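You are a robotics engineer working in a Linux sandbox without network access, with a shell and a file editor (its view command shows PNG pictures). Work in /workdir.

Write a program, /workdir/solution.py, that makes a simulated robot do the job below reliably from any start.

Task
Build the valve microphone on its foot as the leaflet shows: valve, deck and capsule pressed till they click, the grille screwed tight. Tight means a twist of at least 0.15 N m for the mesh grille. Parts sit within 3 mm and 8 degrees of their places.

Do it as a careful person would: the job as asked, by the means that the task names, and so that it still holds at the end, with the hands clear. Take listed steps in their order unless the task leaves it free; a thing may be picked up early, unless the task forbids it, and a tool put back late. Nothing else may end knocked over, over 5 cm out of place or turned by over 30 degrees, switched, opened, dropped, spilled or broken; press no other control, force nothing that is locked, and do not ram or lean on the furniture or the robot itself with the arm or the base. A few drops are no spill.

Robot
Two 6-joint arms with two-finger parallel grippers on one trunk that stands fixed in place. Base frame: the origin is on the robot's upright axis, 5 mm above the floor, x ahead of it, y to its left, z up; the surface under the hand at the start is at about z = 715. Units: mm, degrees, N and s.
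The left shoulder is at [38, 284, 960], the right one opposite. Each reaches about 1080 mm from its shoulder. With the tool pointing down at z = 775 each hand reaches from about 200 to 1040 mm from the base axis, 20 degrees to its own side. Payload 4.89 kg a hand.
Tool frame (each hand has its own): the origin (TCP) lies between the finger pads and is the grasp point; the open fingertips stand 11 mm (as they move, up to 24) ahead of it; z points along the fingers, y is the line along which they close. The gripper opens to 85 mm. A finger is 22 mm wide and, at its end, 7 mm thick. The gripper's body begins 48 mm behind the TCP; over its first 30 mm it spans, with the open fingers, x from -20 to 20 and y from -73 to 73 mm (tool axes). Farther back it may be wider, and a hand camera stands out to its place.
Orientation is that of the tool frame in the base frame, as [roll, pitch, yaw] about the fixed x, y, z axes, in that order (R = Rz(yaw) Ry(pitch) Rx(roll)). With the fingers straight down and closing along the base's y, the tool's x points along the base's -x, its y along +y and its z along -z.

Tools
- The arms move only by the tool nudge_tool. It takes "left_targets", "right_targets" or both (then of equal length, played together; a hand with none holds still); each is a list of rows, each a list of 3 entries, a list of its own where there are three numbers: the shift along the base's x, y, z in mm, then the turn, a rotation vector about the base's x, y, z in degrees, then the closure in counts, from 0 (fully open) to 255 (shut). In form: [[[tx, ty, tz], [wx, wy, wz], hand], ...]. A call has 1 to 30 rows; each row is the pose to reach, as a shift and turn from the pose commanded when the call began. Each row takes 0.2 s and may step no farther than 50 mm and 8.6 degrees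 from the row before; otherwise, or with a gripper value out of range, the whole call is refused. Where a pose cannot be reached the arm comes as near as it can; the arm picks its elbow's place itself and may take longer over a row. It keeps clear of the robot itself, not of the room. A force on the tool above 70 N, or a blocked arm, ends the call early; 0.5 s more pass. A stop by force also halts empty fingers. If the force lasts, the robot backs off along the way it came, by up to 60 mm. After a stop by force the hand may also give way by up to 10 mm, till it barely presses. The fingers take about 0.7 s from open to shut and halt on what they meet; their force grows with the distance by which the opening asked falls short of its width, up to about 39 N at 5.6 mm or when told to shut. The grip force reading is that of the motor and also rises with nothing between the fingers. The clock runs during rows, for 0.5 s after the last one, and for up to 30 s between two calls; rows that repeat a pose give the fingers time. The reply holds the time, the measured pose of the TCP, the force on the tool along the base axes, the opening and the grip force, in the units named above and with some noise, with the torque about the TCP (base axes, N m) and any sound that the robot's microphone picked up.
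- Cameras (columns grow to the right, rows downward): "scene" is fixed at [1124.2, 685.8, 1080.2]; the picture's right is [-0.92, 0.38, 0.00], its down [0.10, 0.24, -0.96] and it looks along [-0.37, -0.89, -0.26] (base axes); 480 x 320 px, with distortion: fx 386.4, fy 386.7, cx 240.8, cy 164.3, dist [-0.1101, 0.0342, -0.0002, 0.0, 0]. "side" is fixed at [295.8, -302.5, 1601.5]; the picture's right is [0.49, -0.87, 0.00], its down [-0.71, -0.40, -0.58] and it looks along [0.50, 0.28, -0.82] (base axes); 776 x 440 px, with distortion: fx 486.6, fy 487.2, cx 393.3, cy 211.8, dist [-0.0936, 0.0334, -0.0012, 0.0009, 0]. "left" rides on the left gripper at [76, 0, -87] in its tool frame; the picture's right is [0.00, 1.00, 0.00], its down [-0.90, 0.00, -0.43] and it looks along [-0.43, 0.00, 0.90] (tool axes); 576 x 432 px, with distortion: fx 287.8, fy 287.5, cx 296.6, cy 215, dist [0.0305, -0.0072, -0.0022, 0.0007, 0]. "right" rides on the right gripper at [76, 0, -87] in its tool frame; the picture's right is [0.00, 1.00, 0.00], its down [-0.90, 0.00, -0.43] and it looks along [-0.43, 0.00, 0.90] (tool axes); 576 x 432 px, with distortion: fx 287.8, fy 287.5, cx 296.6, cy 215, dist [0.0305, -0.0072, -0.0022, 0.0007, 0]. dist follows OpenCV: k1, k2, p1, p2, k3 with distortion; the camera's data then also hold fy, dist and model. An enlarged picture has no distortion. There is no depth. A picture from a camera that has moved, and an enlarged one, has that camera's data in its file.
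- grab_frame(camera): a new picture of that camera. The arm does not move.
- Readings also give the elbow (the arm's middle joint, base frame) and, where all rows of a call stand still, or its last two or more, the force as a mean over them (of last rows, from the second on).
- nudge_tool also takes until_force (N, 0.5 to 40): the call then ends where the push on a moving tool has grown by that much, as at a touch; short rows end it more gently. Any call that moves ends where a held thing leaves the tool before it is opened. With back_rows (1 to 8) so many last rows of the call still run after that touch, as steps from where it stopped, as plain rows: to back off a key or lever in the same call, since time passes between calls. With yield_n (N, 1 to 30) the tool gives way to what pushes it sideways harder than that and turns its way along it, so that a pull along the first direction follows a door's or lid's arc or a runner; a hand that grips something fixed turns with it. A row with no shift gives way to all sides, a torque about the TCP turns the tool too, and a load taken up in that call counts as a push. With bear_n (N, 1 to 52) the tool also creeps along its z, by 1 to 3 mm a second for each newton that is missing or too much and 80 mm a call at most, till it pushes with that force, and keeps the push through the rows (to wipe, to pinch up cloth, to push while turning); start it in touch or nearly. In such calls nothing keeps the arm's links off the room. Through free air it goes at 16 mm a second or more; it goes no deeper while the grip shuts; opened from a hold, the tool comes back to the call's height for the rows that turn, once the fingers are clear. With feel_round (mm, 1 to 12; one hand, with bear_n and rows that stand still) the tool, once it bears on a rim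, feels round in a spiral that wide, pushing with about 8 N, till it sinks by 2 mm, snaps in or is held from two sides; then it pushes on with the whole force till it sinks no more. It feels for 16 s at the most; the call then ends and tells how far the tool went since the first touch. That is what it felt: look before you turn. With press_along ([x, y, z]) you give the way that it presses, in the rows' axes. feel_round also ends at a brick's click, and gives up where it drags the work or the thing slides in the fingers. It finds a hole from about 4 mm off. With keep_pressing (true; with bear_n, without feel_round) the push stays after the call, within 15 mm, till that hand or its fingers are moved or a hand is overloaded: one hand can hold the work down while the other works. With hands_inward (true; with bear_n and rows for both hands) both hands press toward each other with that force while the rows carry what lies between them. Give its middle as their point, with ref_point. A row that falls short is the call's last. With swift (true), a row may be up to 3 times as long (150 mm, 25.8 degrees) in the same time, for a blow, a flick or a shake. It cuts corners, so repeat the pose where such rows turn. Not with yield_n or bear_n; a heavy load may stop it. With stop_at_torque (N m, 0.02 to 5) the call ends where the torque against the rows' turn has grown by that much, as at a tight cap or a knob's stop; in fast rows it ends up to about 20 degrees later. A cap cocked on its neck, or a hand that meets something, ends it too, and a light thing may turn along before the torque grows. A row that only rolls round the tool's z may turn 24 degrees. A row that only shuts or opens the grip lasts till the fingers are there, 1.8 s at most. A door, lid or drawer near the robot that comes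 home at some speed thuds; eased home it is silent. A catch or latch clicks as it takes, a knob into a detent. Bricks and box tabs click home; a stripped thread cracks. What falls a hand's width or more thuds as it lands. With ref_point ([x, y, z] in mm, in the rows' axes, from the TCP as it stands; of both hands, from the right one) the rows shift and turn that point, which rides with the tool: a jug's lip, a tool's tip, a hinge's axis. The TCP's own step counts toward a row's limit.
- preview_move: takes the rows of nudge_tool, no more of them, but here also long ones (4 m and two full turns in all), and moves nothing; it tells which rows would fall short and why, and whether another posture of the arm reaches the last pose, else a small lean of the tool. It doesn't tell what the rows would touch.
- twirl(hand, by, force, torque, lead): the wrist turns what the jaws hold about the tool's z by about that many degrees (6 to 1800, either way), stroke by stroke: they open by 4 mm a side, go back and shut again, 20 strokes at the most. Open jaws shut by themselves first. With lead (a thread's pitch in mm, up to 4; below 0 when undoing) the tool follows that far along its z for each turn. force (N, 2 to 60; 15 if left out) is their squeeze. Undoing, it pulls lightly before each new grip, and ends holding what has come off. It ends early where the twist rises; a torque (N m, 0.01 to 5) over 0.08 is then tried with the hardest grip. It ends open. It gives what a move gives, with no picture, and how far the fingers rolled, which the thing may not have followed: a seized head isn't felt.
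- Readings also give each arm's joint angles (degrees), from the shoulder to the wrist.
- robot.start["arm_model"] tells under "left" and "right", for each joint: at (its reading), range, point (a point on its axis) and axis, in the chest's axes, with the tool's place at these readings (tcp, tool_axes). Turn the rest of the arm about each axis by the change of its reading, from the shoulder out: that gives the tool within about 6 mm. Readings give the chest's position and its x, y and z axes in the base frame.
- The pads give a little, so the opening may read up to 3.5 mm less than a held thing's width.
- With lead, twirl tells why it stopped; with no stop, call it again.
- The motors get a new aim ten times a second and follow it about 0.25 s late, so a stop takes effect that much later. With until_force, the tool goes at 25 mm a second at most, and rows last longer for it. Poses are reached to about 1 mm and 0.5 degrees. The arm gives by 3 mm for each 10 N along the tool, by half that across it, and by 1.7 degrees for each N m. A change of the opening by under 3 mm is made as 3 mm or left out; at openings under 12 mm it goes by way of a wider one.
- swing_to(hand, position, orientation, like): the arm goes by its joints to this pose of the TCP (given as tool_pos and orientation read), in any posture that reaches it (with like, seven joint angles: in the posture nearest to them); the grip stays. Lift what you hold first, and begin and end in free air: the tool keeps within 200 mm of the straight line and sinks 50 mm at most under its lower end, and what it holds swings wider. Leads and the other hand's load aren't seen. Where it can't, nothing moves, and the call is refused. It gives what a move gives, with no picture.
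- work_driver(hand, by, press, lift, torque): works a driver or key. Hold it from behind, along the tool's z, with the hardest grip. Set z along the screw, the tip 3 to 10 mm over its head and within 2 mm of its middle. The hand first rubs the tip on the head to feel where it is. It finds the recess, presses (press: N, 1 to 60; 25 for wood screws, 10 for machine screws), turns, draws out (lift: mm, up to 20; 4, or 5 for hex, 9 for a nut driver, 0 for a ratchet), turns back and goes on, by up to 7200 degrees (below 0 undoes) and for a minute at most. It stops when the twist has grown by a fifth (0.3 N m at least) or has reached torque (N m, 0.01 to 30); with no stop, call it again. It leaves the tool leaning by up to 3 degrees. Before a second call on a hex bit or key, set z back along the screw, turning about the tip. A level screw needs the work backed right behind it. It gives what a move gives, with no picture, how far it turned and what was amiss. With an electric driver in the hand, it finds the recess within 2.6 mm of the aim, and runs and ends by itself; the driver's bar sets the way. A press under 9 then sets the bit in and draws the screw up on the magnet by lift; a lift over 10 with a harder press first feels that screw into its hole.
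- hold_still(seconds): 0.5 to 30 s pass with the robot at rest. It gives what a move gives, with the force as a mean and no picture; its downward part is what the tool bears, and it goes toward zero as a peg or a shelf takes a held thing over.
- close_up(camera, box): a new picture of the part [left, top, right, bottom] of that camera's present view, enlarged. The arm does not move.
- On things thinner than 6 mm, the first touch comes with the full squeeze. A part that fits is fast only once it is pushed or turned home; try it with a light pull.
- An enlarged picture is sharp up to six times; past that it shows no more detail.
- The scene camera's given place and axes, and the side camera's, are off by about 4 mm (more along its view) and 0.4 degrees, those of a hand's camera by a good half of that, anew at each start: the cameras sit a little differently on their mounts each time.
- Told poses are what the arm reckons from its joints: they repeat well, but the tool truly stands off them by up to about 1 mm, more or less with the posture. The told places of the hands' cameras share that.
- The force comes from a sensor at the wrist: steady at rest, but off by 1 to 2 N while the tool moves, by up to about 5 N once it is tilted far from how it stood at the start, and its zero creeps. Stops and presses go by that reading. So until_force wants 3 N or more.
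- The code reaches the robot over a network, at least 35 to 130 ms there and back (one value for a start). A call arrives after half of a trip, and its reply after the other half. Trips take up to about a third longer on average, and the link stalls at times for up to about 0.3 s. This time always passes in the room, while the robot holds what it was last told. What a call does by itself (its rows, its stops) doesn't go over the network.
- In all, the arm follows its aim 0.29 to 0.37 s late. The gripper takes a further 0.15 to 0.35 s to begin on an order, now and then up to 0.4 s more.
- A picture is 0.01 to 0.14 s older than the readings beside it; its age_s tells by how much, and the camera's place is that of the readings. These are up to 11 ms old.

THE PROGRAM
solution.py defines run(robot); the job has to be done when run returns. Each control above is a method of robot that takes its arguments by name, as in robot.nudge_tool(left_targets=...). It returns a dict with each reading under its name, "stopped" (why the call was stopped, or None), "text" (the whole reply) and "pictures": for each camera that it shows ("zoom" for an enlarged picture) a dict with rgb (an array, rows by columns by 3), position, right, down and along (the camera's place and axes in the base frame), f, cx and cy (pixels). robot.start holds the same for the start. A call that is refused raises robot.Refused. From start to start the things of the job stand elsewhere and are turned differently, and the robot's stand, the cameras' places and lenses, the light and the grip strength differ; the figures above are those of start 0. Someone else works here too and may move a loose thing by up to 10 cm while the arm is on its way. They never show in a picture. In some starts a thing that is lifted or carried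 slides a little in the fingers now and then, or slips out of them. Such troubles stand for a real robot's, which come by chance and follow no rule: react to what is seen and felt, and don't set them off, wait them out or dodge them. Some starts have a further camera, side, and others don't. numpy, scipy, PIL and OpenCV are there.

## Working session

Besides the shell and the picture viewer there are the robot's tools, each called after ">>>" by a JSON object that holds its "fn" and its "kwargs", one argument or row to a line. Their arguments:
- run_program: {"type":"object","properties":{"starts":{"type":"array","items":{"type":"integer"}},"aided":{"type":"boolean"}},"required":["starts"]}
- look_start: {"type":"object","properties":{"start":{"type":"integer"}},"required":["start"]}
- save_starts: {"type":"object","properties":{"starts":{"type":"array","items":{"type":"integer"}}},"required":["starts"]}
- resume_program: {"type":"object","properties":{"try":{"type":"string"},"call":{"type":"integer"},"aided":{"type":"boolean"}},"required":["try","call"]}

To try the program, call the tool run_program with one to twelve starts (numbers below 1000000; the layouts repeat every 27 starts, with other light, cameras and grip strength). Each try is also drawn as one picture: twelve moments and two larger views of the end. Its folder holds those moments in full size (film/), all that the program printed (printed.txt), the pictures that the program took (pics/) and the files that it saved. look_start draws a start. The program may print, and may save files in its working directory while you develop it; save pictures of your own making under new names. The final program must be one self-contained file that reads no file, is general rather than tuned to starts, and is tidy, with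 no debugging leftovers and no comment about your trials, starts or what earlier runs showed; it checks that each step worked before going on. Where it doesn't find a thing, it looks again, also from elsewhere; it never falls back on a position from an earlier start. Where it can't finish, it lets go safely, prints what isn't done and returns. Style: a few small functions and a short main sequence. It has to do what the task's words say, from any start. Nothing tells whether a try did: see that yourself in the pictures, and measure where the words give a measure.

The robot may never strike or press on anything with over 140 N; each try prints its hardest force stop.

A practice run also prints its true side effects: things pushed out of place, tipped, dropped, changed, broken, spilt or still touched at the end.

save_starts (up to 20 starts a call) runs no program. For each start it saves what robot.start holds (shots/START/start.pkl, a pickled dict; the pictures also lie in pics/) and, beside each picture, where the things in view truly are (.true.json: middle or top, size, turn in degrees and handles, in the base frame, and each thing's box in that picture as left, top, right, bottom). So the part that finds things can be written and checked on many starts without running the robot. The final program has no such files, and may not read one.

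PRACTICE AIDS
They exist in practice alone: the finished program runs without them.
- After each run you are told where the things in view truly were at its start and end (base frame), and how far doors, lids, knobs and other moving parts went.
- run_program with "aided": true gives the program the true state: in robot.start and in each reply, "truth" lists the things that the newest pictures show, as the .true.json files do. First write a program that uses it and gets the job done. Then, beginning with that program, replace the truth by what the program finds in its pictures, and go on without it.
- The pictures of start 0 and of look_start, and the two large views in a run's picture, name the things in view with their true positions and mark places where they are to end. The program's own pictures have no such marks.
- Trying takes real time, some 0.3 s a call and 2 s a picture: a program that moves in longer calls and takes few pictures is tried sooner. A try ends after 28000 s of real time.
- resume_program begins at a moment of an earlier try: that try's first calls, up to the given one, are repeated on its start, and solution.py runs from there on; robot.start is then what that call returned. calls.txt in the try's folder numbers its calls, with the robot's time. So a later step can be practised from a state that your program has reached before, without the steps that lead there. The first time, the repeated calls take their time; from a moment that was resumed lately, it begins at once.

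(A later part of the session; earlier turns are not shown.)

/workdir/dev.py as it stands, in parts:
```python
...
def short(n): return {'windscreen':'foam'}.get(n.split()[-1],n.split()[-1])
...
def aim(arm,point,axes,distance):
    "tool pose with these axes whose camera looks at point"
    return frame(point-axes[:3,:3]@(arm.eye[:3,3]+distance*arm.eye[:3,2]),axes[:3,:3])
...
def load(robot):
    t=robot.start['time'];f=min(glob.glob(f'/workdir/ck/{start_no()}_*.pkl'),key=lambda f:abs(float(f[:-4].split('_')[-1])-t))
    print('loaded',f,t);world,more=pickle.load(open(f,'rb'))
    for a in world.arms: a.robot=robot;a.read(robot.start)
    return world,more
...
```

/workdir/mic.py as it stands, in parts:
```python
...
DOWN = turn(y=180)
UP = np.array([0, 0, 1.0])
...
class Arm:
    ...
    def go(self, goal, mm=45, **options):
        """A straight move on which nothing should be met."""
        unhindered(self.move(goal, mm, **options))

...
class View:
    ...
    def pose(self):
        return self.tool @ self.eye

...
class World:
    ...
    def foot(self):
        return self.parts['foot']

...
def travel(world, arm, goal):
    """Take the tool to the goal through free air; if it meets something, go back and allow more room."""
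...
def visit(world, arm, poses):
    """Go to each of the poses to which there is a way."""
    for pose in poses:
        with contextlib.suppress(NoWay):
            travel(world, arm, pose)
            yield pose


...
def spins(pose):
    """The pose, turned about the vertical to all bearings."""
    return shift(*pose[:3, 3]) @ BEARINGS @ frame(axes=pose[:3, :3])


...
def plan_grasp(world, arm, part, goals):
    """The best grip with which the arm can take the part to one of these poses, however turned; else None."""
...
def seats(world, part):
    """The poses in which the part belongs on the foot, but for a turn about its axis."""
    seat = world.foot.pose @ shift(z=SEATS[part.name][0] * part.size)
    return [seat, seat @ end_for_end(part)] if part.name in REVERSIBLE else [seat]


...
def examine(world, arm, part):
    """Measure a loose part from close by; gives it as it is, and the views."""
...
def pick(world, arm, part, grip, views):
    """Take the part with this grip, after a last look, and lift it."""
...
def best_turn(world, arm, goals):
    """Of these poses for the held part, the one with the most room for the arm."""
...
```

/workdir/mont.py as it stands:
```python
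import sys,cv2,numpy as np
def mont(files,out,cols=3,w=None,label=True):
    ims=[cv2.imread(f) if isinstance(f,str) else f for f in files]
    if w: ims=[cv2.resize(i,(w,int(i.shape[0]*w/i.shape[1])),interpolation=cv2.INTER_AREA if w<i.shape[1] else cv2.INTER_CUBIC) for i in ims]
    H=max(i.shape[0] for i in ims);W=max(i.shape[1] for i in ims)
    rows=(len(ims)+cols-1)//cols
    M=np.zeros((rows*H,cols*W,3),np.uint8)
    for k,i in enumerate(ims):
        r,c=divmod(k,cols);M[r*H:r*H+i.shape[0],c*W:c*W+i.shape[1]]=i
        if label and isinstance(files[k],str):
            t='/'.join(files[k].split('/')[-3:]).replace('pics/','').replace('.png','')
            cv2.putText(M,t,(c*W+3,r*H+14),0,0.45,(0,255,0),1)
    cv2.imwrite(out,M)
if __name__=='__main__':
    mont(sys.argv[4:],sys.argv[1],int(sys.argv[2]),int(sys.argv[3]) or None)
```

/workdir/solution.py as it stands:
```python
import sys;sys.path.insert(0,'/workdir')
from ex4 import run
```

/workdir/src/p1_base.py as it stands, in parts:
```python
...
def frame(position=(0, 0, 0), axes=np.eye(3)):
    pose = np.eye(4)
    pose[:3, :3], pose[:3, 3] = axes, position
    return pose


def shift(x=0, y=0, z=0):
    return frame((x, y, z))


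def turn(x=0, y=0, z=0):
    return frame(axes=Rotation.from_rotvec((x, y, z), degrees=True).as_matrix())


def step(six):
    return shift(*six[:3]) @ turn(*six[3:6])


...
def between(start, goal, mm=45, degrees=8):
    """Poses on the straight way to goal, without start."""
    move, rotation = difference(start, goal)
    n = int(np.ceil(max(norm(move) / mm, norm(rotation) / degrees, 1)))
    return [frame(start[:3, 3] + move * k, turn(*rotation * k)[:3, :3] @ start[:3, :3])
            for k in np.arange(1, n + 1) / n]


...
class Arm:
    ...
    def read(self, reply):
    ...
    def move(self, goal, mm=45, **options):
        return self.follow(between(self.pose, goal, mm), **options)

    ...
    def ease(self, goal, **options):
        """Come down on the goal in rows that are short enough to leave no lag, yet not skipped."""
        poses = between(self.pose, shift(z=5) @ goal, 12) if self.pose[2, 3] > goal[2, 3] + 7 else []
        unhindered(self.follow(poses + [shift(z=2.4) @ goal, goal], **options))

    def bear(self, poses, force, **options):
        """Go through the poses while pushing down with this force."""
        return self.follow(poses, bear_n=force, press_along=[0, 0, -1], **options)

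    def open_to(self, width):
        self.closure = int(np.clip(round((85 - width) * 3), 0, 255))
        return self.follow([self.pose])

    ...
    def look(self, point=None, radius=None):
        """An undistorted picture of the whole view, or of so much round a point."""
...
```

View /workdir/v/a.png

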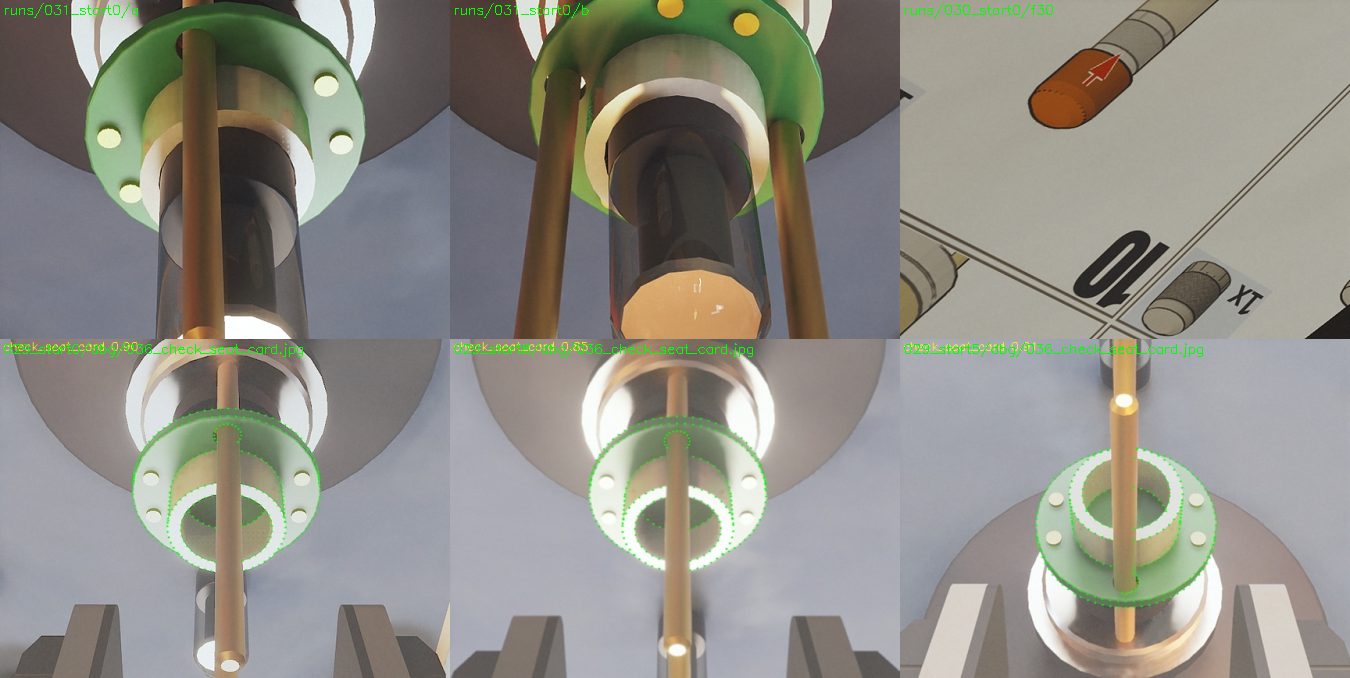

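```bash
cd /workdir && cat > ex4.py <<'EOF'
from dev import *
def run(robot):
    w,_=pickle.load(open('/workdir/ck/0_270.8.pkl','rb'))
    for a in w.arms: a.robot=robot;a.read(robot.start)
    arm=w.builder;arm.closure=255;P=arm.pose;c=frame(w.foot.pose[:3,3]+UP*(85.8*w.size+3))
    for six in [(0,0,0,0,0,s) for s in (0,4,8,12,-4,-8,-12)]+[(0,0,0,a,b,0) for a,b in ((1,0),(-1,0),(0,1),(0,-1))]+[(a,b,0,0,0,0) for a,b in ((.5,0),(-.5,0),(0,.5),(0,-.5))]:
        G=c@step(np.array(six,float))@inv(c)@P
        arm.go(shift(z=5)@G);arm.go(G,mm=2.5);d=arm.pose[:2,3]-G[:2,3]
        arm.move(shift(z=-11)@G,mm=2.5,until_force=4);print(six,d,'depth %.1f'%(P[2,3]-3-arm.pose[2,3]),arm.force)
        arm.go(shift(z=8)@G,mm=4)
EOF
```

```text
(no output)
```

>>> {"fn": "resume_program", "kwargs": {
  "try": "029_start0",
  "call": 207
}}

```text
start 0: the program ran to its end; ended at 385 s after 60 calls; force stops 0; side effects: vm valve is still touched; picture: runs/032_start0/film.png
truly, at the start (base frame, mm): transformer can middle [974.0, 111.0, 727.0], turned -136.0 degrees; round circuit card middle [714.0, 28.0, 723.0], turned -38.0 degrees; trim ring middle [582.0, -246.0, 721.0], turned 54.0 degrees; body tube middle [667.0, -282.0, 760.0], turned 162.0 degrees; foam windscreen middle [829.0, -211.0, 755.0], turned -53.0 degrees; miniature valve middle [884.0, 16.0, 751.0], turned -134.0 degrees; capsule deck middle [877.0, 109.0, 736.0], turned 45.0 degrees; microphone capsule middle [996.0, 10.0, 737.0], turned 98.0 degrees; mesh grille middle [641.0, -57.0, 747.0], turned 158.0 degrees; coiled lead middle [828.0, -610.0, 1125.0], turned -44.0 degrees; yellow duster middle [724.0, -417.0, 733.0], its own corners [[660.0, -485.0, 716.0], [721.0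, -399.0, 716.0], [838.0, -393.0, 716.0], [715.0, -520.0, 716.0]], 30% lying open; microphone foot middle [813.0, -59.0, 799.0], turned -134.0 degrees
truly, at the end (base frame, mm): transformer can middle [814.0, -58.0, 792.0], turned -33.0 degrees; round circuit card middle [813.0, -59.0, 812.0], turned 45.0 degrees; trim ring middle [582.0, -246.0, 721.0], turned 54.0 degrees; body tube middle [667.0, -282.0, 760.0], turned 162.0 degrees; foam windscreen middle [829.0, -211.0, 755.0], turned -53.0 degrees; miniature valve middle [813.0, -60.0, 855.0], turned -73.0 degrees; capsule deck middle [877.0, 109.0, 736.0], turned 45.0 degrees; microphone capsule middle [996.0, 10.0, 737.0], turned 98.0 degrees; mesh grille middle [641.0, -57.0, 747.0], turned 158.0 degrees; microphone foot middle [814.0, -58.0, 799.0], turned -135.0 degrees; microphone job board middle [832.0, -77.0, 721.0], turned -134.0 degrees; capsule holder middle [958.0, -54.0, 732.0], turned -134.0 degrees; microphone leaflet middle [1106.0, -273.0, 848.0], turned -137.0 degrees; yellow duster middle [724.0, -417.0, 733.0], its own corners [[660.0, -485.0, 716.0], [721.0, -399.0, 716.0], [838.0, -393.0, 716.0], [715.0, -520.0, 716.0]], 30% lying open
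(0, 0, 0, 0, 0, 0) [0.3 0.2] depth 2.9 [ 0.1 -0.4  1.5]
(0, 0, 0, 0, 0, 4) [ 0.27 -0.37] depth 3.1 [ 0.3 -0.6  1.8]
(0, 0, 0, 0, 0, 8) [ 0.04 -0.14] depth 2.8 [ 0.2 -0.8  1.9]
(0, 0, 0, 0, 0, 12) [ 0.29 -0.13] depth 3.2 [ 0.2 -0.4  2.3]
(0, 0, 0, 0, 0, -4) [-0.38 -0.44] depth 3.1 [ 0.5 -0.7  1.5]
(0, 0, 0, 0, 0, -8) [0.22 0.31] depth 3.0 [ 0.6 -0.5  1.5]
(0, 0, 0, 0, 0, -12) [-0.18 -0.05] depth -8.2 [-3.5  0.3  0.7]
(0, 0, 0, 1, 0, 0) [ 0.2 -0.4] depth 2.8 [ 0.9 -0.2  1.6]
(0, 0, 0, -1, 0, 0) [0.3 0.8] depth 2.7 [ 0.5 -0.2  2.2]
(0, 0, 0, 0, 1, 0) [-0.2 -0.7] depth 1.1 [ 0.3 -0.8  1.4]
(0, 0, 0, 0, -1, 0) [-0.3 -0.4] depth 0.9 [ 0.2 -0.8  2. ]
(0.5, 0, 0, 0, 0, 0) [0.3 0.1] depth 3.2 [ 0.3 -0.5  2.1]
(-0.5, 0, 0, 0, 0, 0) [0.  0.8] depth 0.9 [ 0.2 -0.4  1.7]
(0, 0.5, 0, 0, 0, 0) [-0.6  0.3] depth 3.0 [ 0.7 -0.2  2.3]
(0, -0.5, 0, 0, 0, 0) [ 0.5 -0.6] depth 0.9 [ 0.3 -1.   1.7]
```

```bash
cd /workdir && for r in 010_start7 012_start7 013_start7 010_start15; do echo $r; awk '/valve/{f=1} /deck/{f=0} f' runs/$r/printed.txt | cut -c1-130 | head -22; done; grep -E "fit.*valve" runs/024_start3/log.txt | cut -c1-120
```

```text
010_start7
valve plan -10.298415353330416 (18, 0, np.int64(135), np.int64(180))
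  pre 0.9037469441458683 (array([-0.59,  1.08, -1.18]), array([ 0.26, -0.09, -0.85]))
   grip: t=87.3 z=773.90 F=[ 0.3 -0.1  0.6] M=[0.01 0.04 0.01] w=18.5 stopped=None ["left joints allow a turn about the tool's z o
  inhand 0.7299986432312401 (array([-0.88,  0.07,  1.14]), array([-0.28,  0.23, -0.63]))
  inhand 0.7321709967278814 (array([ 0.22, -0.06, -0.71]), array([ 0.14, -0.32, -0.11]))
  foot 0.7492286682128906 (array([-0.03,  0.07, -0.14]), array([-0.01,  0.02, -0.14]))
  inhand 0.6455558530745967 (array([ 0.14, -0.  , -0.19]), array([ 0.05, -0.  , -0.08]))
  foot 0.7216749560925387 (array([-0.14, -0.15,  0.22]), array([-0.  ,  0.02, -0.04]))
   hover: t=97.1 z=864.10 F=[ 0.   0.3 -0.1] M=[-0.06  0.    0.01] w=18.1 stopped=None []
   touch 83.08 [ 0.53 -0.02]: t=98.5 z=858.40 F=[0.3 0.4 0.3] M=[-0.05  0.05  0.  ] w=18.1 stopped=stopped in row 4 (left hand): t
   push 82.98 [0.73 0.09]: t=99.4 z=858.30 F=[0.  0.5 2.2] M=[-0.08 -0.01  0.01] w=18.1 stopped=None ["left joints allow a turn ab
   push 82.89 [0.39 0.04]: t=100.2 z=858.20 F=[0.6 0.3 4.1] M=[-0.04  0.06  0.01] w=18.1 stopped=None ["left joints allow a turn a
   push 82.89 [ 0.63 -0.01]: t=101.1 z=858.20 F=[-0.4  0.6  5.9] M=[-0.1   0.05  0.01] w=18.1 stopped=None ["left joints allow a t
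   push 82.69 [ 0.83 -0.01]: t=101.9 z=858.00 F=[-0.5  0.3  7.7] M=[-0.05  0.08  0.01] w=18.1 stopped=None ["left joints allow a t
   push 82.10 [ 0.64 -0.11]: t=102.8 z=857.40 F=[0.2 0.2 8.4] M=[-0.01  0.02  0.01] w=18.1 stopped=None ["left joints allow a turn
   push 82.10 [ 0.93 -0.11]: t=103.7 z=857.40 F=[-0.8  0.  10. ] M=[0.01 0.12 0.01] w=18.1 stopped=None ["left joints allow a turn
   push 82.00 [ 0.89 -0.05]: t=104.5 z=857.30 F=[ 0.   0.3 11.4] M=[-0.03  0.07  0.01] w=18.1 stopped=None ["left joints allow a t
   push 80.24 [1.05 0.2 ]: t=105.4 z=855.50 F=[ 0.4  0.2 11.9] M=[-0.01  0.05  0.01] w=18.1 stopped=None ["left joints allow a tur
   push 80.24 [1.05 0.2 ]: t=106.2 z=855.50 F=[-0.1  0.2 13.1] M=[0.   0.05 0.01] w=18.1 stopped=None ["left joints allow a turn a
   push 80.14 [1.05 0.1 ]: t=107.1 z=855.40 F=[-0.5  0.5 14.9] M=[-0.05  0.07  0.01] w=18.1 stopped=None ["left joints allow a tur
   push 80.04 [1.05 0.1 ]: t=107.9 z=855.30 F=[-0.6  0.2 16.9] M=[0.01 0.15 0.02] w=18.1 stopped=None ["left joints allow a turn a
   push 79.35 [1.35 0.2 ]: t=108.8 z=854.60 F=[-1.4  0.3 18.3] M=[0.   0.09 0.  ] w=18.1 stopped=None ["left joints allow a turn a
012_start7
valve plan -10.307910829241267 (18, 0, np.int64(135), np.int64(180))
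  pre 100 0.8720560288967047 (array([-0.5 ,  0.87, -1.2 ]), array([0.18, 0.06, 0.  ])) -0.2728473371606786
   grip: t=93.8 z=774.20 F=[0.6 0.4 0.4] M=[-0.08  0.09  0.  ] w=18.5  []
  inhand 0.7536968145155369 (array([-0.08,  0.39,  0.53]), array([-0.36,  0.08, -0.  ])) -0.8436046089269325
  inhand 0.7513131277901786 (array([ 0.  , -0.01, -0.1 ]), array([ 0.05, -0.15,  0.  ])) -0.7298623751226408
  foot 0.775166367039536 (array([ 0.06,  0.23, -0.25]), array([-0.  ,  0.02,  0.05]))
  inhand 0.6818722664041722 (array([-0.01, -0.06, -0.02]), array([ 0.11, -0.01,  0.  ])) -0.712866629077045
  foot 0.7501826323280039 (array([ 0.09, -0.12,  0.42]), array([-0.02,  0.01, -0.1 ]))
CHECKPOINT valve call 85 t 103.3
   hover: t=104.3 z=864.70 F=[0.4 0.  0.2] M=[-0.01  0.05  0.01] w=18.5  []
   touch 83.95 [ 0.17 -0.47]: t=105.9 z=859.50 F=[ 0.3 -0.2 -0.1] M=[0.02 0.06 0.01] w=18.5 stopped in row 5 (left hand): the forc
   bear 82.58 [ 0.82 -0.42]: t=108.1 z=858.10 F=[-0.8  0.3  7.8] M=[-0.02  0.14 -0.01] w=18.5  []
   bear 80.32 [ 0.92 -0.52]: t=110.4 z=855.80 F=[-3.8  0.8 15.1] M=[-0.05  0.2   0.01] w=18.5  []
   bear 78.26 [ 0.93 -0.3 ]: t=112.7 z=853.70 F=[-2.9  0.9 24.5] M=[-0.03  0.2   0.01] w=18.5  []
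   bear 78.07 [ 1.13 -0.21]: t=114.9 z=853.50 F=[-6.3  0.9 32.3] M=[-0.06  0.41  0.01] w=18.5  []
   open: t=117.2 z=854.40 F=[0.3 0.3 0.1] M=[-0.05  0.06  0.  ] w=26.6  []
  seated 0.917646675466377 [ 0.    0.52 79.37]
013_start7
010_start15
valve plan -10.332303917814158 (18, 0, np.int64(135), np.int64(180))
  pre 0.8489793970964957 (array([ 0.52,  0.12, -0.71]), array([ 0.07, -0.06, -0.18]))
   grip: t=83.8 z=764.00 F=[-0.3  0.3 -0.1] M=[-0.05 -0.06  0.01] w=17.2 stopped=None ["left joints allow a turn about the tool's 
  inhand 0.7654273673279645 (array([-0.84, -0.01,  0.92]), array([-0.07,  0.15, -0.29]))
  inhand 0.7335054624330747 (array([ 0.22, -0.02, -0.48]), array([ 0.03, -0.2 , -0.28]))
  foot 0.7586977397976209 (array([-0.21, -0.22, -0.24]), array([-0.02,  0.01,  0.06]))
  inhand 0.6742064158121744 (array([ 0.18,  0.  , -0.12]), array([ 0.04,  0.14, -0.01]))
  foot 0.7629716981132075 (array([-0.05,  0.  ,  0.28]), array([-0.02,  0.01, -0.12]))
   hover: t=93.5 z=850.30 F=[-0.2  0.3 -0.6] M=[-0.03 -0.03  0.  ] w=17.2 stopped=None []
   touch 75.41 [-0.02  0.35]: t=95.5 z=837.60 F=[ 0.  -0.2  0.9] M=[0.08 0.   0.02] w=17.2 stopped=stopped in row 7 (left hand): t
   push 75.31 [-0.07  0.3 ]: t=96.4 z=837.50 F=[-0.1 -0.1  2.1] M=[0.04 0.01 0.01] w=17.2 stopped=None ["left joints allow a turn 
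   push 75.10 [0.03 0.3 ]: t=97.2 z=837.30 F=[-0.2 -0.1  3.8] M=[0.04 0.   0.01] w=17.2 stopped=None ["left joints allow a turn ab
   push 75.00 [0.23 0.2 ]: t=98.1 z=837.20 F=[-0.2  0.   6.1] M=[0.04 0.03 0.02] w=17.2 stopped=None ["left joints allow a turn ab
   push 75.00 [0.58 0.25]: t=99.0 z=837.20 F=[-1.1  0.1 10.1] M=[0.05 0.07 0.01] w=17.2 stopped=None ["left joints allow a turn ab
   push 74.69 [0.39 0.15]: t=99.9 z=836.90 F=[-0.4  0.  10.6] M=[ 0.09 -0.06  0.03] w=17.2 stopped=None ["left joints allow a turn
   push 73.65 [0.58 0.15]: t=100.7 z=835.90 F=[-1.2  0.4 11.4] M=[0.09 0.08 0.02] w=17.2 stopped=None ["left joints allow a turn a
   push 73.65 [0.59 0.15]: t=101.6 z=835.90 F=[-0.1 -0.2 12.7] M=[0.12 0.03 0.02] w=17.2 stopped=None ["left joints allow a turn a
   push 73.55 [0.69 0.05]: t=102.5 z=835.80 F=[-0.1  0.1 14.3] M=[0.09 0.06 0.02] w=17.2 stopped=None ["left joints allow a turn a
   push 73.55 [ 0.84 -0.11]: t=103.4 z=835.80 F=[-0.1  0.  16.4] M=[0.12 0.11 0.01] w=17.2 stopped=None ["left joints allow a turn
   push 73.55 [ 0.89 -0.05]: t=104.2 z=835.80 F=[-0.9  0.2 18.5] M=[0.13 0.1  0.02] w=17.2 stopped=None ["left joints allow a turn
   push 73.45 [0.94 0.  ]: t=105.1 z=835.70 F=[-1.8  0.7 22.2] M=[0.1  0.17 0.02] w=17.2 stopped=None ["left joints allow a turn a
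   push 73.35 [1.04 0.  ]: t=106.0 z=835.60 F=[-2.4  0.7 24.1] M=[0.12 0.16 0.03] w=17.2 stopped=None ["left joints allow a turn a
 192  270.7    fit#38 examine valve 2 0.90 [0.05 0.46 0.39] [0.02 0.08 0.  ] sw -0.20
 195  274.7    fit#39 pick valve 1 0.88 [ 0.17 -0.16  0.03] [-0.   -0.17 -0.  ] sw -0.24
 195  274.7    fit#41 pick valve 3 0.88 [ 0.01 -0.07  0.09] [-0.02 -0.01  0.  ] sw -0.41
 200  282.0    fit#42 check_hold valve 1 0.68 [ 0.26 -0.04 -0.72] [-0.23  0.1  -0.  ] sw -0.62
 200  282.0    fit#43 check_hold valve 1 0.69 [ 0.54 -0.03 -1.15] [-0.24  0.19 -0.  ] sw -0.42
 203  286.4    fit#44 check_hold valve 1 0.74 [-0.05  0.    0.14] [-0.13 -0.16 -0.  ] sw -0.58
 203  286.4    fit#45 check_hold valve 1 0.74 [-0.1   0.    0.24] [-0.13 -0.18 -0.  ] sw -0.62
 206  289.9    fit#47 check_hold valve 1 0.67 [-0.12  0.01  0.12] [ 0.04  0.1  -0.  ] sw -0.54
 206  289.9    fit#48 check_hold valve 1 0.67 [-0.15  0.01  0.15] [0.05 0.12 0.  ] sw -0.58
 212  296.1    fit#50 check_seat valve 1 0.82 [ 0.04 -0.19  0.93] [-0.23 -0.17  0.  ] sw -0.54
 221  312.4   fit#51 check_seat valve 1 0.80 [-0.69  0.24 -1.33] [-0.58  0.71 -0.  ] sw -0.51
```

```bash
cd /workdir && cut -c1-140 runs/013_start7/printed.txt | head -24; head -3 runs/013_start7/calls.txt; tail -22 runs/013_start7/solution.py; grep -A12 "open: t=117.2" runs/012_start7/printed.txt | cut -c1-140; grep -E "valve|card" runs/013_start7/*.txt | head -3 | cut -c1-100
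```

```text
loaded /workdir/ck/7_103.3.pkl 103.3
   hover: t=104.2 z=864.80 F=[-0.1  0.4  0.1] M=[-0.06 -0.01  0.01] w=18.5  []
   touch 83.46 [ 0.37 -0.07]: t=105.9 z=859.00 F=[0.4 0.2 0.2] M=[-0.04  0.06  0.  ] w=18.5 stopped in row 5 (left hand): the force on the t
   bear 83.07 [ 0.77 -0.07]: t=107.7 z=858.60 F=[-0.9  0.   6.2] M=[0.01 0.09 0.01] w=18.5  []
   open: t=109.6 z=858.90 F=[0.2 0.1 0.5] M=[-0.02  0.04  0.  ] w=26.6  []
  seated 0.9153542006311338 [-0.28  0.27 83.62] [ 0.05 -0.95 -0.15]
   tips 82.83 [ 0.45 -0.3 ]: t=114.7 z=885.30 F=[0.  0.5 1.2] M=[-0.08  0.01  0.  ] w=0.0 stopped in row 5 (left hand): the force on the too
   bear 82.34 [ 0.62 -0.29]: t=116.9 z=884.80 F=[-0.1 -0.1  8. ] M=[0.02 0.03 0.01] w=0.0  []
   bear 79.89 [ 1.37 -0.36]: t=119.2 z=882.30 F=[ 0.2  0.2 14.5] M=[-0.03  0.04  0.01] w=0.0  []
   bear 79.11 [2.44 0.17]: t=121.4 z=881.50 F=[ 0.6 -0.1 19.6] M=[-0.04  0.07  0.  ] w=0.0  []
   bear 74.41 [ 2.52 -0.14]: t=123.7 z=876.70 F=[ 1.   0.1 21.2] M=[-0.02  0.08  0.  ] w=0.0  ['heard: snap']
  seated 0.7832930297851562 [ 0.3  -0.26 75.74] [ 0.81  1.43 -0.16]
1 1.0 s nudge_tool
2 1.1 s close_up
3 1.2 s close_up
import sys
sys.path.insert(0,'/workdir')
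from ex3 import run
   open: t=117.2 z=854.40 F=[0.3 0.3 0.1] M=[-0.05  0.06  0.  ] w=26.6  []
  seated 0.917646675466377 [ 0.    0.52 79.37]
deck plan -3.4491732964884108 (2.5, 30, np.int64(300), np.int64(120))
  pre -70 0.9331201298840206 (array([-0.1 ,  1.01, -0.97]), array([-0.06,  0.12, -0.  ])) -0.2559079374116333
   grip: t=134.5 z=757.80 F=[1.1 0.2 0.5] M=[-0.08  0.13  0.  ] w=40.3  []
  inhand 0.8860655285063244 (array([-0.33, -0.69,  0.03]), array([ 0.43, -0.34, -0.24])) -0.20891685608140723
  inhand 0.8409367285404109 (array([ 0.03, -0.03,  0.03]), array([ 0.03,  0.03, -0.02])) -0.22890496579194783
  foot 0.8286195642807904 (array([ 0.26, -0.43, -0.25]), array([-0.01,  0.01,  0.15]))
  inhand 0.840807764663309 (array([ 0.01, -0.01, -0.01]), array([ 0.01,  0.  , -0.01])) -0.22610406409952766
  foot 0.8143037603142557 (array([-0.11, -0.15,  0.02]), array([-0.  ,  0.  , -0.01]))
CHECKPOINT deck call 116 t 142.1
   hover: t=143.0 z=896.50 F=[ 1.8  0.1 -0.2] M=[-0.02  0.19 -0.05] w=40.3  []
   touch 130.13 [ 0.49 -0.19]: t=144.7 z=889.10 F=[2.2 0.7 0.9] M=[-0.06  0.24 -0.08] w=40.3 stopped in row 5 (left hand): the force on the 
```

```bash
cd /workdir && cat > ex4.py <<'EOF'
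from dev import *
def run(robot):
    w,_=pickle.load(open('/workdir/ck/0_270.8.pkl','rb'))
    for a in w.arms: a.robot=robot;a.read(robot.start)
    arm=w.builder;arm.closure=255;P=shift(.2,.2)@arm.pose;c=frame(w.foot.pose[:3,3]+UP*(85.8*w.size+3))
    G=lambda s:c@turn(z=s)@inv(c)@P
    out=[]
    for k in range(20):
        for s in (3,12):
            arm.go(shift(z=-2.5)@G(s),mm=2.5)
            r=arm.move(shift(z=-11)@G(s),mm=2.5,until_force=4);d=P[2,3]-3-arm.pose[2,3];out.append('%d:%.1f'%(k*18+s,d))
        z=arm.pose[2,3]-P[2,3]
        arm.open_to(26);arm.go(shift(z=z)@G(-6));arm.open_to(0)
    print(*out)
EOF
```

```text
(no output)
```

>>> {"fn": "resume_program", "kwargs": {
  "try": "029_start0",
  "call": 207
}}

```text
start 0: the program ran to its end; ended at 501 s after 140 calls; force stops 0; side effects: vm valve is still touched; picture: runs/033_start0/film.png
truly, at the start (base frame, mm): transformer can middle [974.0, 111.0, 727.0], turned -136.0 degrees; round circuit card middle [714.0, 28.0, 723.0], turned -38.0 degrees; trim ring middle [582.0, -246.0, 721.0], turned 54.0 degrees; body tube middle [667.0, -282.0, 760.0], turned 162.0 degrees; foam windscreen middle [829.0, -211.0, 755.0], turned -53.0 degrees; miniature valve middle [884.0, 16.0, 751.0], turned -134.0 degrees; capsule deck middle [877.0, 109.0, 736.0], turned 45.0 degrees; microphone capsule middle [996.0, 10.0, 737.0], turned 98.0 degrees; mesh grille middle [641.0, -57.0, 747.0], turned 158.0 degrees; coiled lead middle [828.0, -610.0, 1125.0], turned -44.0 degrees; yellow duster middle [724.0, -417.0, 733.0], its own corners [[660.0, -485.0, 716.0], [721.0, -399.0, 716.0], [838.0, -393.0, 716.0], [715.0, -520.0, 716.0]], 30% lying open; microphone foot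 middle [813.0, -59.0, 799.0], turned -134.0 degrees
truly, at the end (base frame, mm): transformer can middle [813.0, -59.0, 792.0], turned -32.0 degrees; round circuit card middle [813.0, -58.0, 812.0], turned 46.0 degrees; trim ring middle [582.0, -246.0, 721.0], turned 54.0 degrees; body tube middle [667.0, -282.0, 760.0], turned 162.0 degrees; foam windscreen middle [829.0, -211.0, 755.0], turned -53.0 degrees; miniature valve middle [815.0, -58.0, 842.0], turned -82.0 degrees; capsule deck middle [877.0, 109.0, 736.0], turned 45.0 degrees; microphone capsule middle [996.0, 10.0, 737.0], turned 98.0 degrees; mesh grille middle [641.0, -57.0, 747.0], turned 157.0 degrees; microphone foot middle [813.0, -59.0, 799.0], turned -134.0 degrees; microphone job board middle [831.0, -76.0, 721.0], turned -134.0 degrees; capsule holder middle [958.0, -53.0, 732.0], turned -134.0 degrees; microphone leaflet middle [1106.0, -273.0, 848.0], turned -137.0 degrees; yellow duster middle [724.0, -417.0, 733.0], its own corners [[660.0, -485.0, 716.0], [721.0, -399.0, 716.0], [838.0, -393.0, 716.0], [715.0, -520.0, 716.0]], 30% lying open
3:3.1 12:3.0 21:3.7 30:3.6 39:4.3 48:4.4 57:5.2 66:4.7 75:5.1 84:5.2 93:5.5 102:5.5 111:6.3 120:6.2 129:6.8 138:6.7 147:6.8 156:6.5 165:7.1 174:6.7 183:6.8 192:6.6 201:6.4 210:6.4 219:7.1 228:7.2 237:7.7 246:7.7 255:7.4 264:7.8 273:8.0 282:7.1 291:7.1 300:7.2 309:7.2 318:7.1 327:7.0 336:7.4 345:7.8 354:7.9
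```

```bash
cd /workdir && cat > ex4.py <<'EOF'
from dev import *
def run(robot):
    w,_=pickle.load(open('/workdir/ck/0_270.8.pkl','rb'))
    for a in w.arms: a.robot=robot;a.read(robot.start)
    arm=w.builder;arm.closure=255;P=shift(.2,.2)@arm.pose;c=frame(w.foot.pose[:3,3]+UP*(85.8*w.size+3));F0=arm.force;M0=arm.torque
    G=lambda s:shift(z=arm.pose[2,3]-P[2,3])@c@turn(z=s)@inv(c)@P
    def rep(t,r): 
        T={short(t['name']):t for t in r.get('truth',[])}
        print(t,'d %.1f'%(P[2,3]-3-arm.pose[2,3]),arm.pose[:2,3]-P[:2,3],arm.force-F0,arm.torque-M0,arm.clicks_owed,*[(T[k]['centre'],T[k]['tilt'],T[k]['yaw']) for k in('valve','card') if k in T])
    rep('touch',arm.move(shift(z=-11)@G(0),mm=2.5,until_force=4))
    for f in (6,12,18,24):
        for s in (10,-6):
            arm.bear(between(arm.pose,G(s),degrees=3),f);rep((f,s),robot.grab_frame(camera='left'))
    rep('relax',arm.bear([arm.pose]*10,1))
    for s in (10,-6): rep(s,arm.move(G(s)))
    for k in range(4): 
        arm.move(shift(z=1.5)@arm.pose);rep('up',robot.grab_frame(camera='left'))
EOF
```

```text
(no output)
```

>>> {"fn": "resume_program", "kwargs": {
  "try": "029_start0",
  "call": 207,
  "aided": true
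}}

```text
start 0: the program ran to its end; ended at 335 s after 28 calls; force stops 0; side effects: vm valve is still touched; picture: runs/034_start0/film.png
truly, at the start (base frame, mm): transformer can middle [974.0, 111.0, 727.0], turned -136.0 degrees; round circuit card middle [714.0, 28.0, 723.0], turned -38.0 degrees; trim ring middle [582.0, -246.0, 721.0], turned 54.0 degrees; body tube middle [667.0, -282.0, 760.0], turned 162.0 degrees; foam windscreen middle [829.0, -211.0, 755.0], turned -53.0 degrees; miniature valve middle [884.0, 16.0, 751.0], turned -134.0 degrees; capsule deck middle [877.0, 109.0, 736.0], turned 45.0 degrees; microphone capsule middle [996.0, 10.0, 737.0], turned 98.0 degrees; mesh grille middle [641.0, -57.0, 747.0], turned 158.0 degrees; coiled lead middle [828.0, -610.0, 1125.0], turned -44.0 degrees; yellow duster middle [724.0, -417.0, 733.0], its own corners [[660.0, -485.0, 716.0], [721.0, -399.0, 716.0], [838.0, -393.0, 716.0], [715.0, -520.0, 716.0]], 30% lying open; microphone foot middle [813.0, -59.0, 799.0], turned -134.0 degrees
truly, at the end (base frame, mm): transformer can middle [813.0, -59.0, 792.0], turned -36.0 degrees; round circuit card middle [812.0, -59.0, 815.0], turned 44.0 degrees; trim ring middle [582.0, -246.0, 721.0], turned 54.0 degrees; body tube middle [667.0, -282.0, 760.0], turned 162.0 degrees; foam windscreen middle [829.0, -211.0, 755.0], turned -53.0 degrees; miniature valve middle [812.0, -59.0, 841.0], turned -79.0 degrees; capsule deck middle [877.0, 109.0, 736.0], turned 45.0 degrees; microphone capsule middle [996.0, 10.0, 737.0], turned 98.0 degrees; mesh grille middle [641.0, -57.0, 747.0], turned 157.0 degrees; microphone foot middle [812.0, -59.0, 799.0], turned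 -134.0 degrees; microphone job board middle [831.0, -76.0, 721.0], turned -134.0 degrees; capsule holder middle [957.0, -53.0, 732.0], turned -134.0 degrees; microphone leaflet middle [1106.0, -273.0, 848.0], turned -137.0 degrees; yellow duster middle [724.0, -417.0, 733.0], its own corners [[660.0, -485.0, 716.0], [721.0, -399.0, 716.0], [838.0, -393.0, 716.0], [715.0, -520.0, 716.0]], 30% lying open
touch d 3.1 [ 0.7 -0. ] [ 0.  -0.5  1.2] [ 0.07 -0.02  0.01] 0 ([813.0, -59.0, 841.0], 0, -74.0) ([813.0, -59.0, 812.0], 0, 47.0)
(6, 10) d 3.7 [ 0.7 -0.2] [ 0.2 -0.5  4.6] [0.08 0.   0.01] 0 ([813.0, -59.0, 840.0], 1, -64.0) ([813.0, -59.0, 811.0], 0, 49.0)
(6, -6) d 3.9 [-0.1  0.1] [ 1.5 -0.7  3.7] [ 0.1  -0.1   0.03] 0 ([813.0, -59.0, 840.0], 0, -80.0) ([813.0, -59.0, 811.0], 1, 44.0)
(12, 10) d 5.3 [ 0.4 -0.7] [ 0.7 -0.4 11.9] [ 0.06 -0.1  -0.04] 0 ([813.0, -60.0, 839.0], 1, -64.0) ([813.0, -59.0, 811.0], 0, 48.0)
(12, -6) d 5.8 [ 0.1 -0. ] [ 1.2 -0.3 11.8] [ 0.1  -0.05  0.07] 0 ([813.0, -59.0, 838.0], 0, -79.0) ([813.0, -59.0, 811.0], 0, 44.0)
(18, 10) d 7.9 [ 0.5 -0.2] [ 0.   0.7 16.8] [ 0.15 -0.03 -0.13] 0 ([813.0, -59.0, 836.0], 0, -64.0) ([813.0, -59.0, 811.0], 0, 49.0)
(18, -6) d 8.3 [-0.  -0.1] [ 1.9 -0.2 17.8] [ 0.08 -0.08  0.16] 0 ([813.0, -59.0, 836.0], 1, -79.0) ([813.0, -59.0, 811.0], 0, 44.0)
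(24, 10) d 9.2 [ 0.9 -0.3] [ 1.5  0.4 23.2] [ 0.13 -0.04 -0.17] 0 ([813.0, -59.0, 835.0], 1, -64.0) ([813.0, -59.0, 811.0], 0, 49.0)
(24, -6) d 9.4 [-0.1  0.1] [ 1.3  0.7 24.7] [ 0.17 -0.09  0.17] 0 ([813.0, -59.0, 835.0], 0, -79.0) ([813.0, -59.0, 811.0], 0, 44.0)
relax d 7.6 [-0.7  0.5] [ 5.4 -2.5  0. ] [-0.03 -0.26  0.07] 0 ([812.0, -59.0, 837.0], 1, -79.0) ([812.0, -59.0, 812.0], 3, 45.0)
10 d 6.4 [-0.2 -0.2] [ 2.5 -1.2  2.6] [ 0.08 -0.07 -0.1 ] 0 ([812.0, -59.0, 838.0], 1, -64.0) ([812.0, -59.0, 812.0], 4, 49.0)
-6 d 6.3 [-0.6  0.2] [ 3. -3.  3.] [-0.09 -0.06  0.11] 0 ([812.0, -59.0, 838.0], 1, -79.0) ([812.0, -59.0, 812.0], 3, 44.0)
up d 6.2 [-0.6  0.2] [ 2.4 -2.7  0.6] [-0.1  -0.1   0.05] 0 ([812.0, -59.0, 838.0], 1, -79.0) ([812.0, -59.0, 812.0], 3, 44.0)
up d 5.9 [-0.6  0.3] [ 2.5 -3.  -0.8] [-0.09 -0.12  0.06] 0 ([812.0, -59.0, 838.0], 1, -79.0) ([812.0, -59.0, 812.0], 3, 44.0)
up d 4.5 [-0.9  0.2] [ 3.  -1.9 -0.6] [ 0.02 -0.09  0.05] 0 ([812.0, -59.0, 840.0], 1, -79.0) ([812.0, -59.0, 814.0], 3, 44.0)
up d 3.1 [-0.7  0.2] [ 2.6 -2.8 -0.9] [-0.09 -0.08  0.04] 0 ([812.0, -59.0, 841.0], 1, -79.0) ([812.0, -59.0, 815.0], 3, 44.0)
```

```bash
cd /workdir && ls ck | grep '^0_'; cat > ex4.py <<'EOF'
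from dev import *
def run(robot):
    w,_=pickle.load(open('/workdir/ck/0_224.1.pkl','rb'))
    for a in w.arms: a.robot=robot;a.read(robot.start)
    arm=w.builder
    card,_=examine(w,arm,w.parts['card'])
    k=0
    for p in visit(w,arm,[aim(arm,card.middle,turn(z=y)@turn(y=-t)@DOWN,150) for y,t in ((0,25),(0,0),(90,0),(-90,0))]):
        k+=1;cv2.imwrite('c%d.png'%k,arm.look(card.middle,10).rgb[...,::-1])
    v,views=examine(w,arm,w.parts['valve']);print(v.pose[:3,2],card.pose[:3,2])
    pick(w,arm,v,plan_grasp(w,arm,v,seats(w,v)),views)
    g=best_turn(w,arm,list(spins(frame(card.pose[:3,3]+UP*13.9*w.size))))@inv(arm.held)
    travel(w,arm,shift(z=25)@g);arm.ease(shift(z=3)@g)
    arm.move(shift(z=-12)@g,mm=2.5,until_force=4);print('depth',g[2,3]-arm.pose[2,3],arm.force)
    for f in (3,6,9,12,18,24):
        arm.bear([shift(z=arm.pose[2,3]-g[2,3])@g]*8,f);print(f,'%.1f'%(g[2,3]-arm.pose[2,3]),arm.force,arm.clicks_owed)
EOF
```

```text
0_164.8.pkl
0_224.1.pkl
0_270.8.pkl
```

>>> {"fn": "resume_program", "kwargs": {
  "try": "029_start0",
  "call": 158
}}

```text
start 0: the program ran to its end; ended at 305 s after 38 calls; force stops 0; side effects: vm valve is still touched; picture: runs/035_start0/film.png
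truly, at the start (base frame, mm): transformer can middle [974.0, 111.0, 727.0], turned -136.0 degrees; round circuit card middle [714.0, 28.0, 723.0], turned -38.0 degrees; trim ring middle [582.0, -246.0, 721.0], turned 54.0 degrees; body tube middle [667.0, -282.0, 760.0], turned 162.0 degrees; foam windscreen middle [829.0, -211.0, 755.0], turned -53.0 degrees; miniature valve middle [884.0, 16.0, 751.0], turned -134.0 degrees; capsule deck middle [877.0, 109.0, 736.0], turned 45.0 degrees; microphone capsule middle [996.0, 10.0, 737.0], turned 98.0 degrees; mesh grille middle [641.0, -57.0, 747.0], turned 158.0 degrees; coiled lead middle [828.0, -610.0, 1125.0], turned -44.0 degrees; yellow duster middle [724.0, -417.0, 733.0], its own corners [[660.0, -485.0, 716.0], [721.0, -399.0, 716.0], [838.0, -393.0, 716.0], [715.0, -520.0, 716.0]], 30% lying open; microphone foot middle [813.0, -59.0, 799.0], turned -134.0 degrees
truly, at the end (base frame, mm): transformer can middle [813.0, -58.0, 792.0], turned -32.0 degrees; round circuit card middle [714.0, 28.0, 723.0], turned -39.0 degrees; trim ring middle [582.0, -246.0, 721.0], turned 54.0 degrees; body tube middle [667.0, -282.0, 760.0], turned 162.0 degrees; foam windscreen middle [829.0, -211.0, 755.0], turned -53.0 degrees; miniature valve middle [714.0, 28.0, 748.0], turned -129.0 degrees; capsule deck middle [877.0, 109.0, 736.0], turned 45.0 degrees; microphone capsule middle [996.0, 10.0, 737.0], turned 98.0 degrees; mesh grille middle [641.0, -57.0, 747.0], turned 158.0 degrees; microphone foot middle [813.0, -59.0, 799.0], turned -134.0 degrees; microphone job board middle [831.0, -76.0, 721.0], turned -134.0 degrees; capsule holder middle [958.0, -53.0, 732.0], turned -134.0 degrees; yellow duster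 middle [724.0, -417.0, 733.0], its own corners [[660.0, -485.0, 716.0], [721.0, -399.0, 716.0], [838.0, -393.0, 716.0], [715.0, -520.0, 716.0]], 30% lying open
[-0. -0.  1.] [-0.  0.  1.]
depth 2.7791948334487415 [0.5 1.2 1. ]
3 2.9 [0.4 1.  3.1] 1
6 3.5 [0.2 0.9 4.9] 1
9 3.8 [-0.7  1.   8.8] 1
12 4.4 [-1.2  1.5 10.9] 1
18 5.3 [-0.9  1.4 18. ] 1
24 7.1 [-2.5  2.4 24.1] 1
```

```bash
cd /workdir && python3 mont.py v/a.png 4 380 runs/035_start0/c?.png
```

```text
(no output)
```

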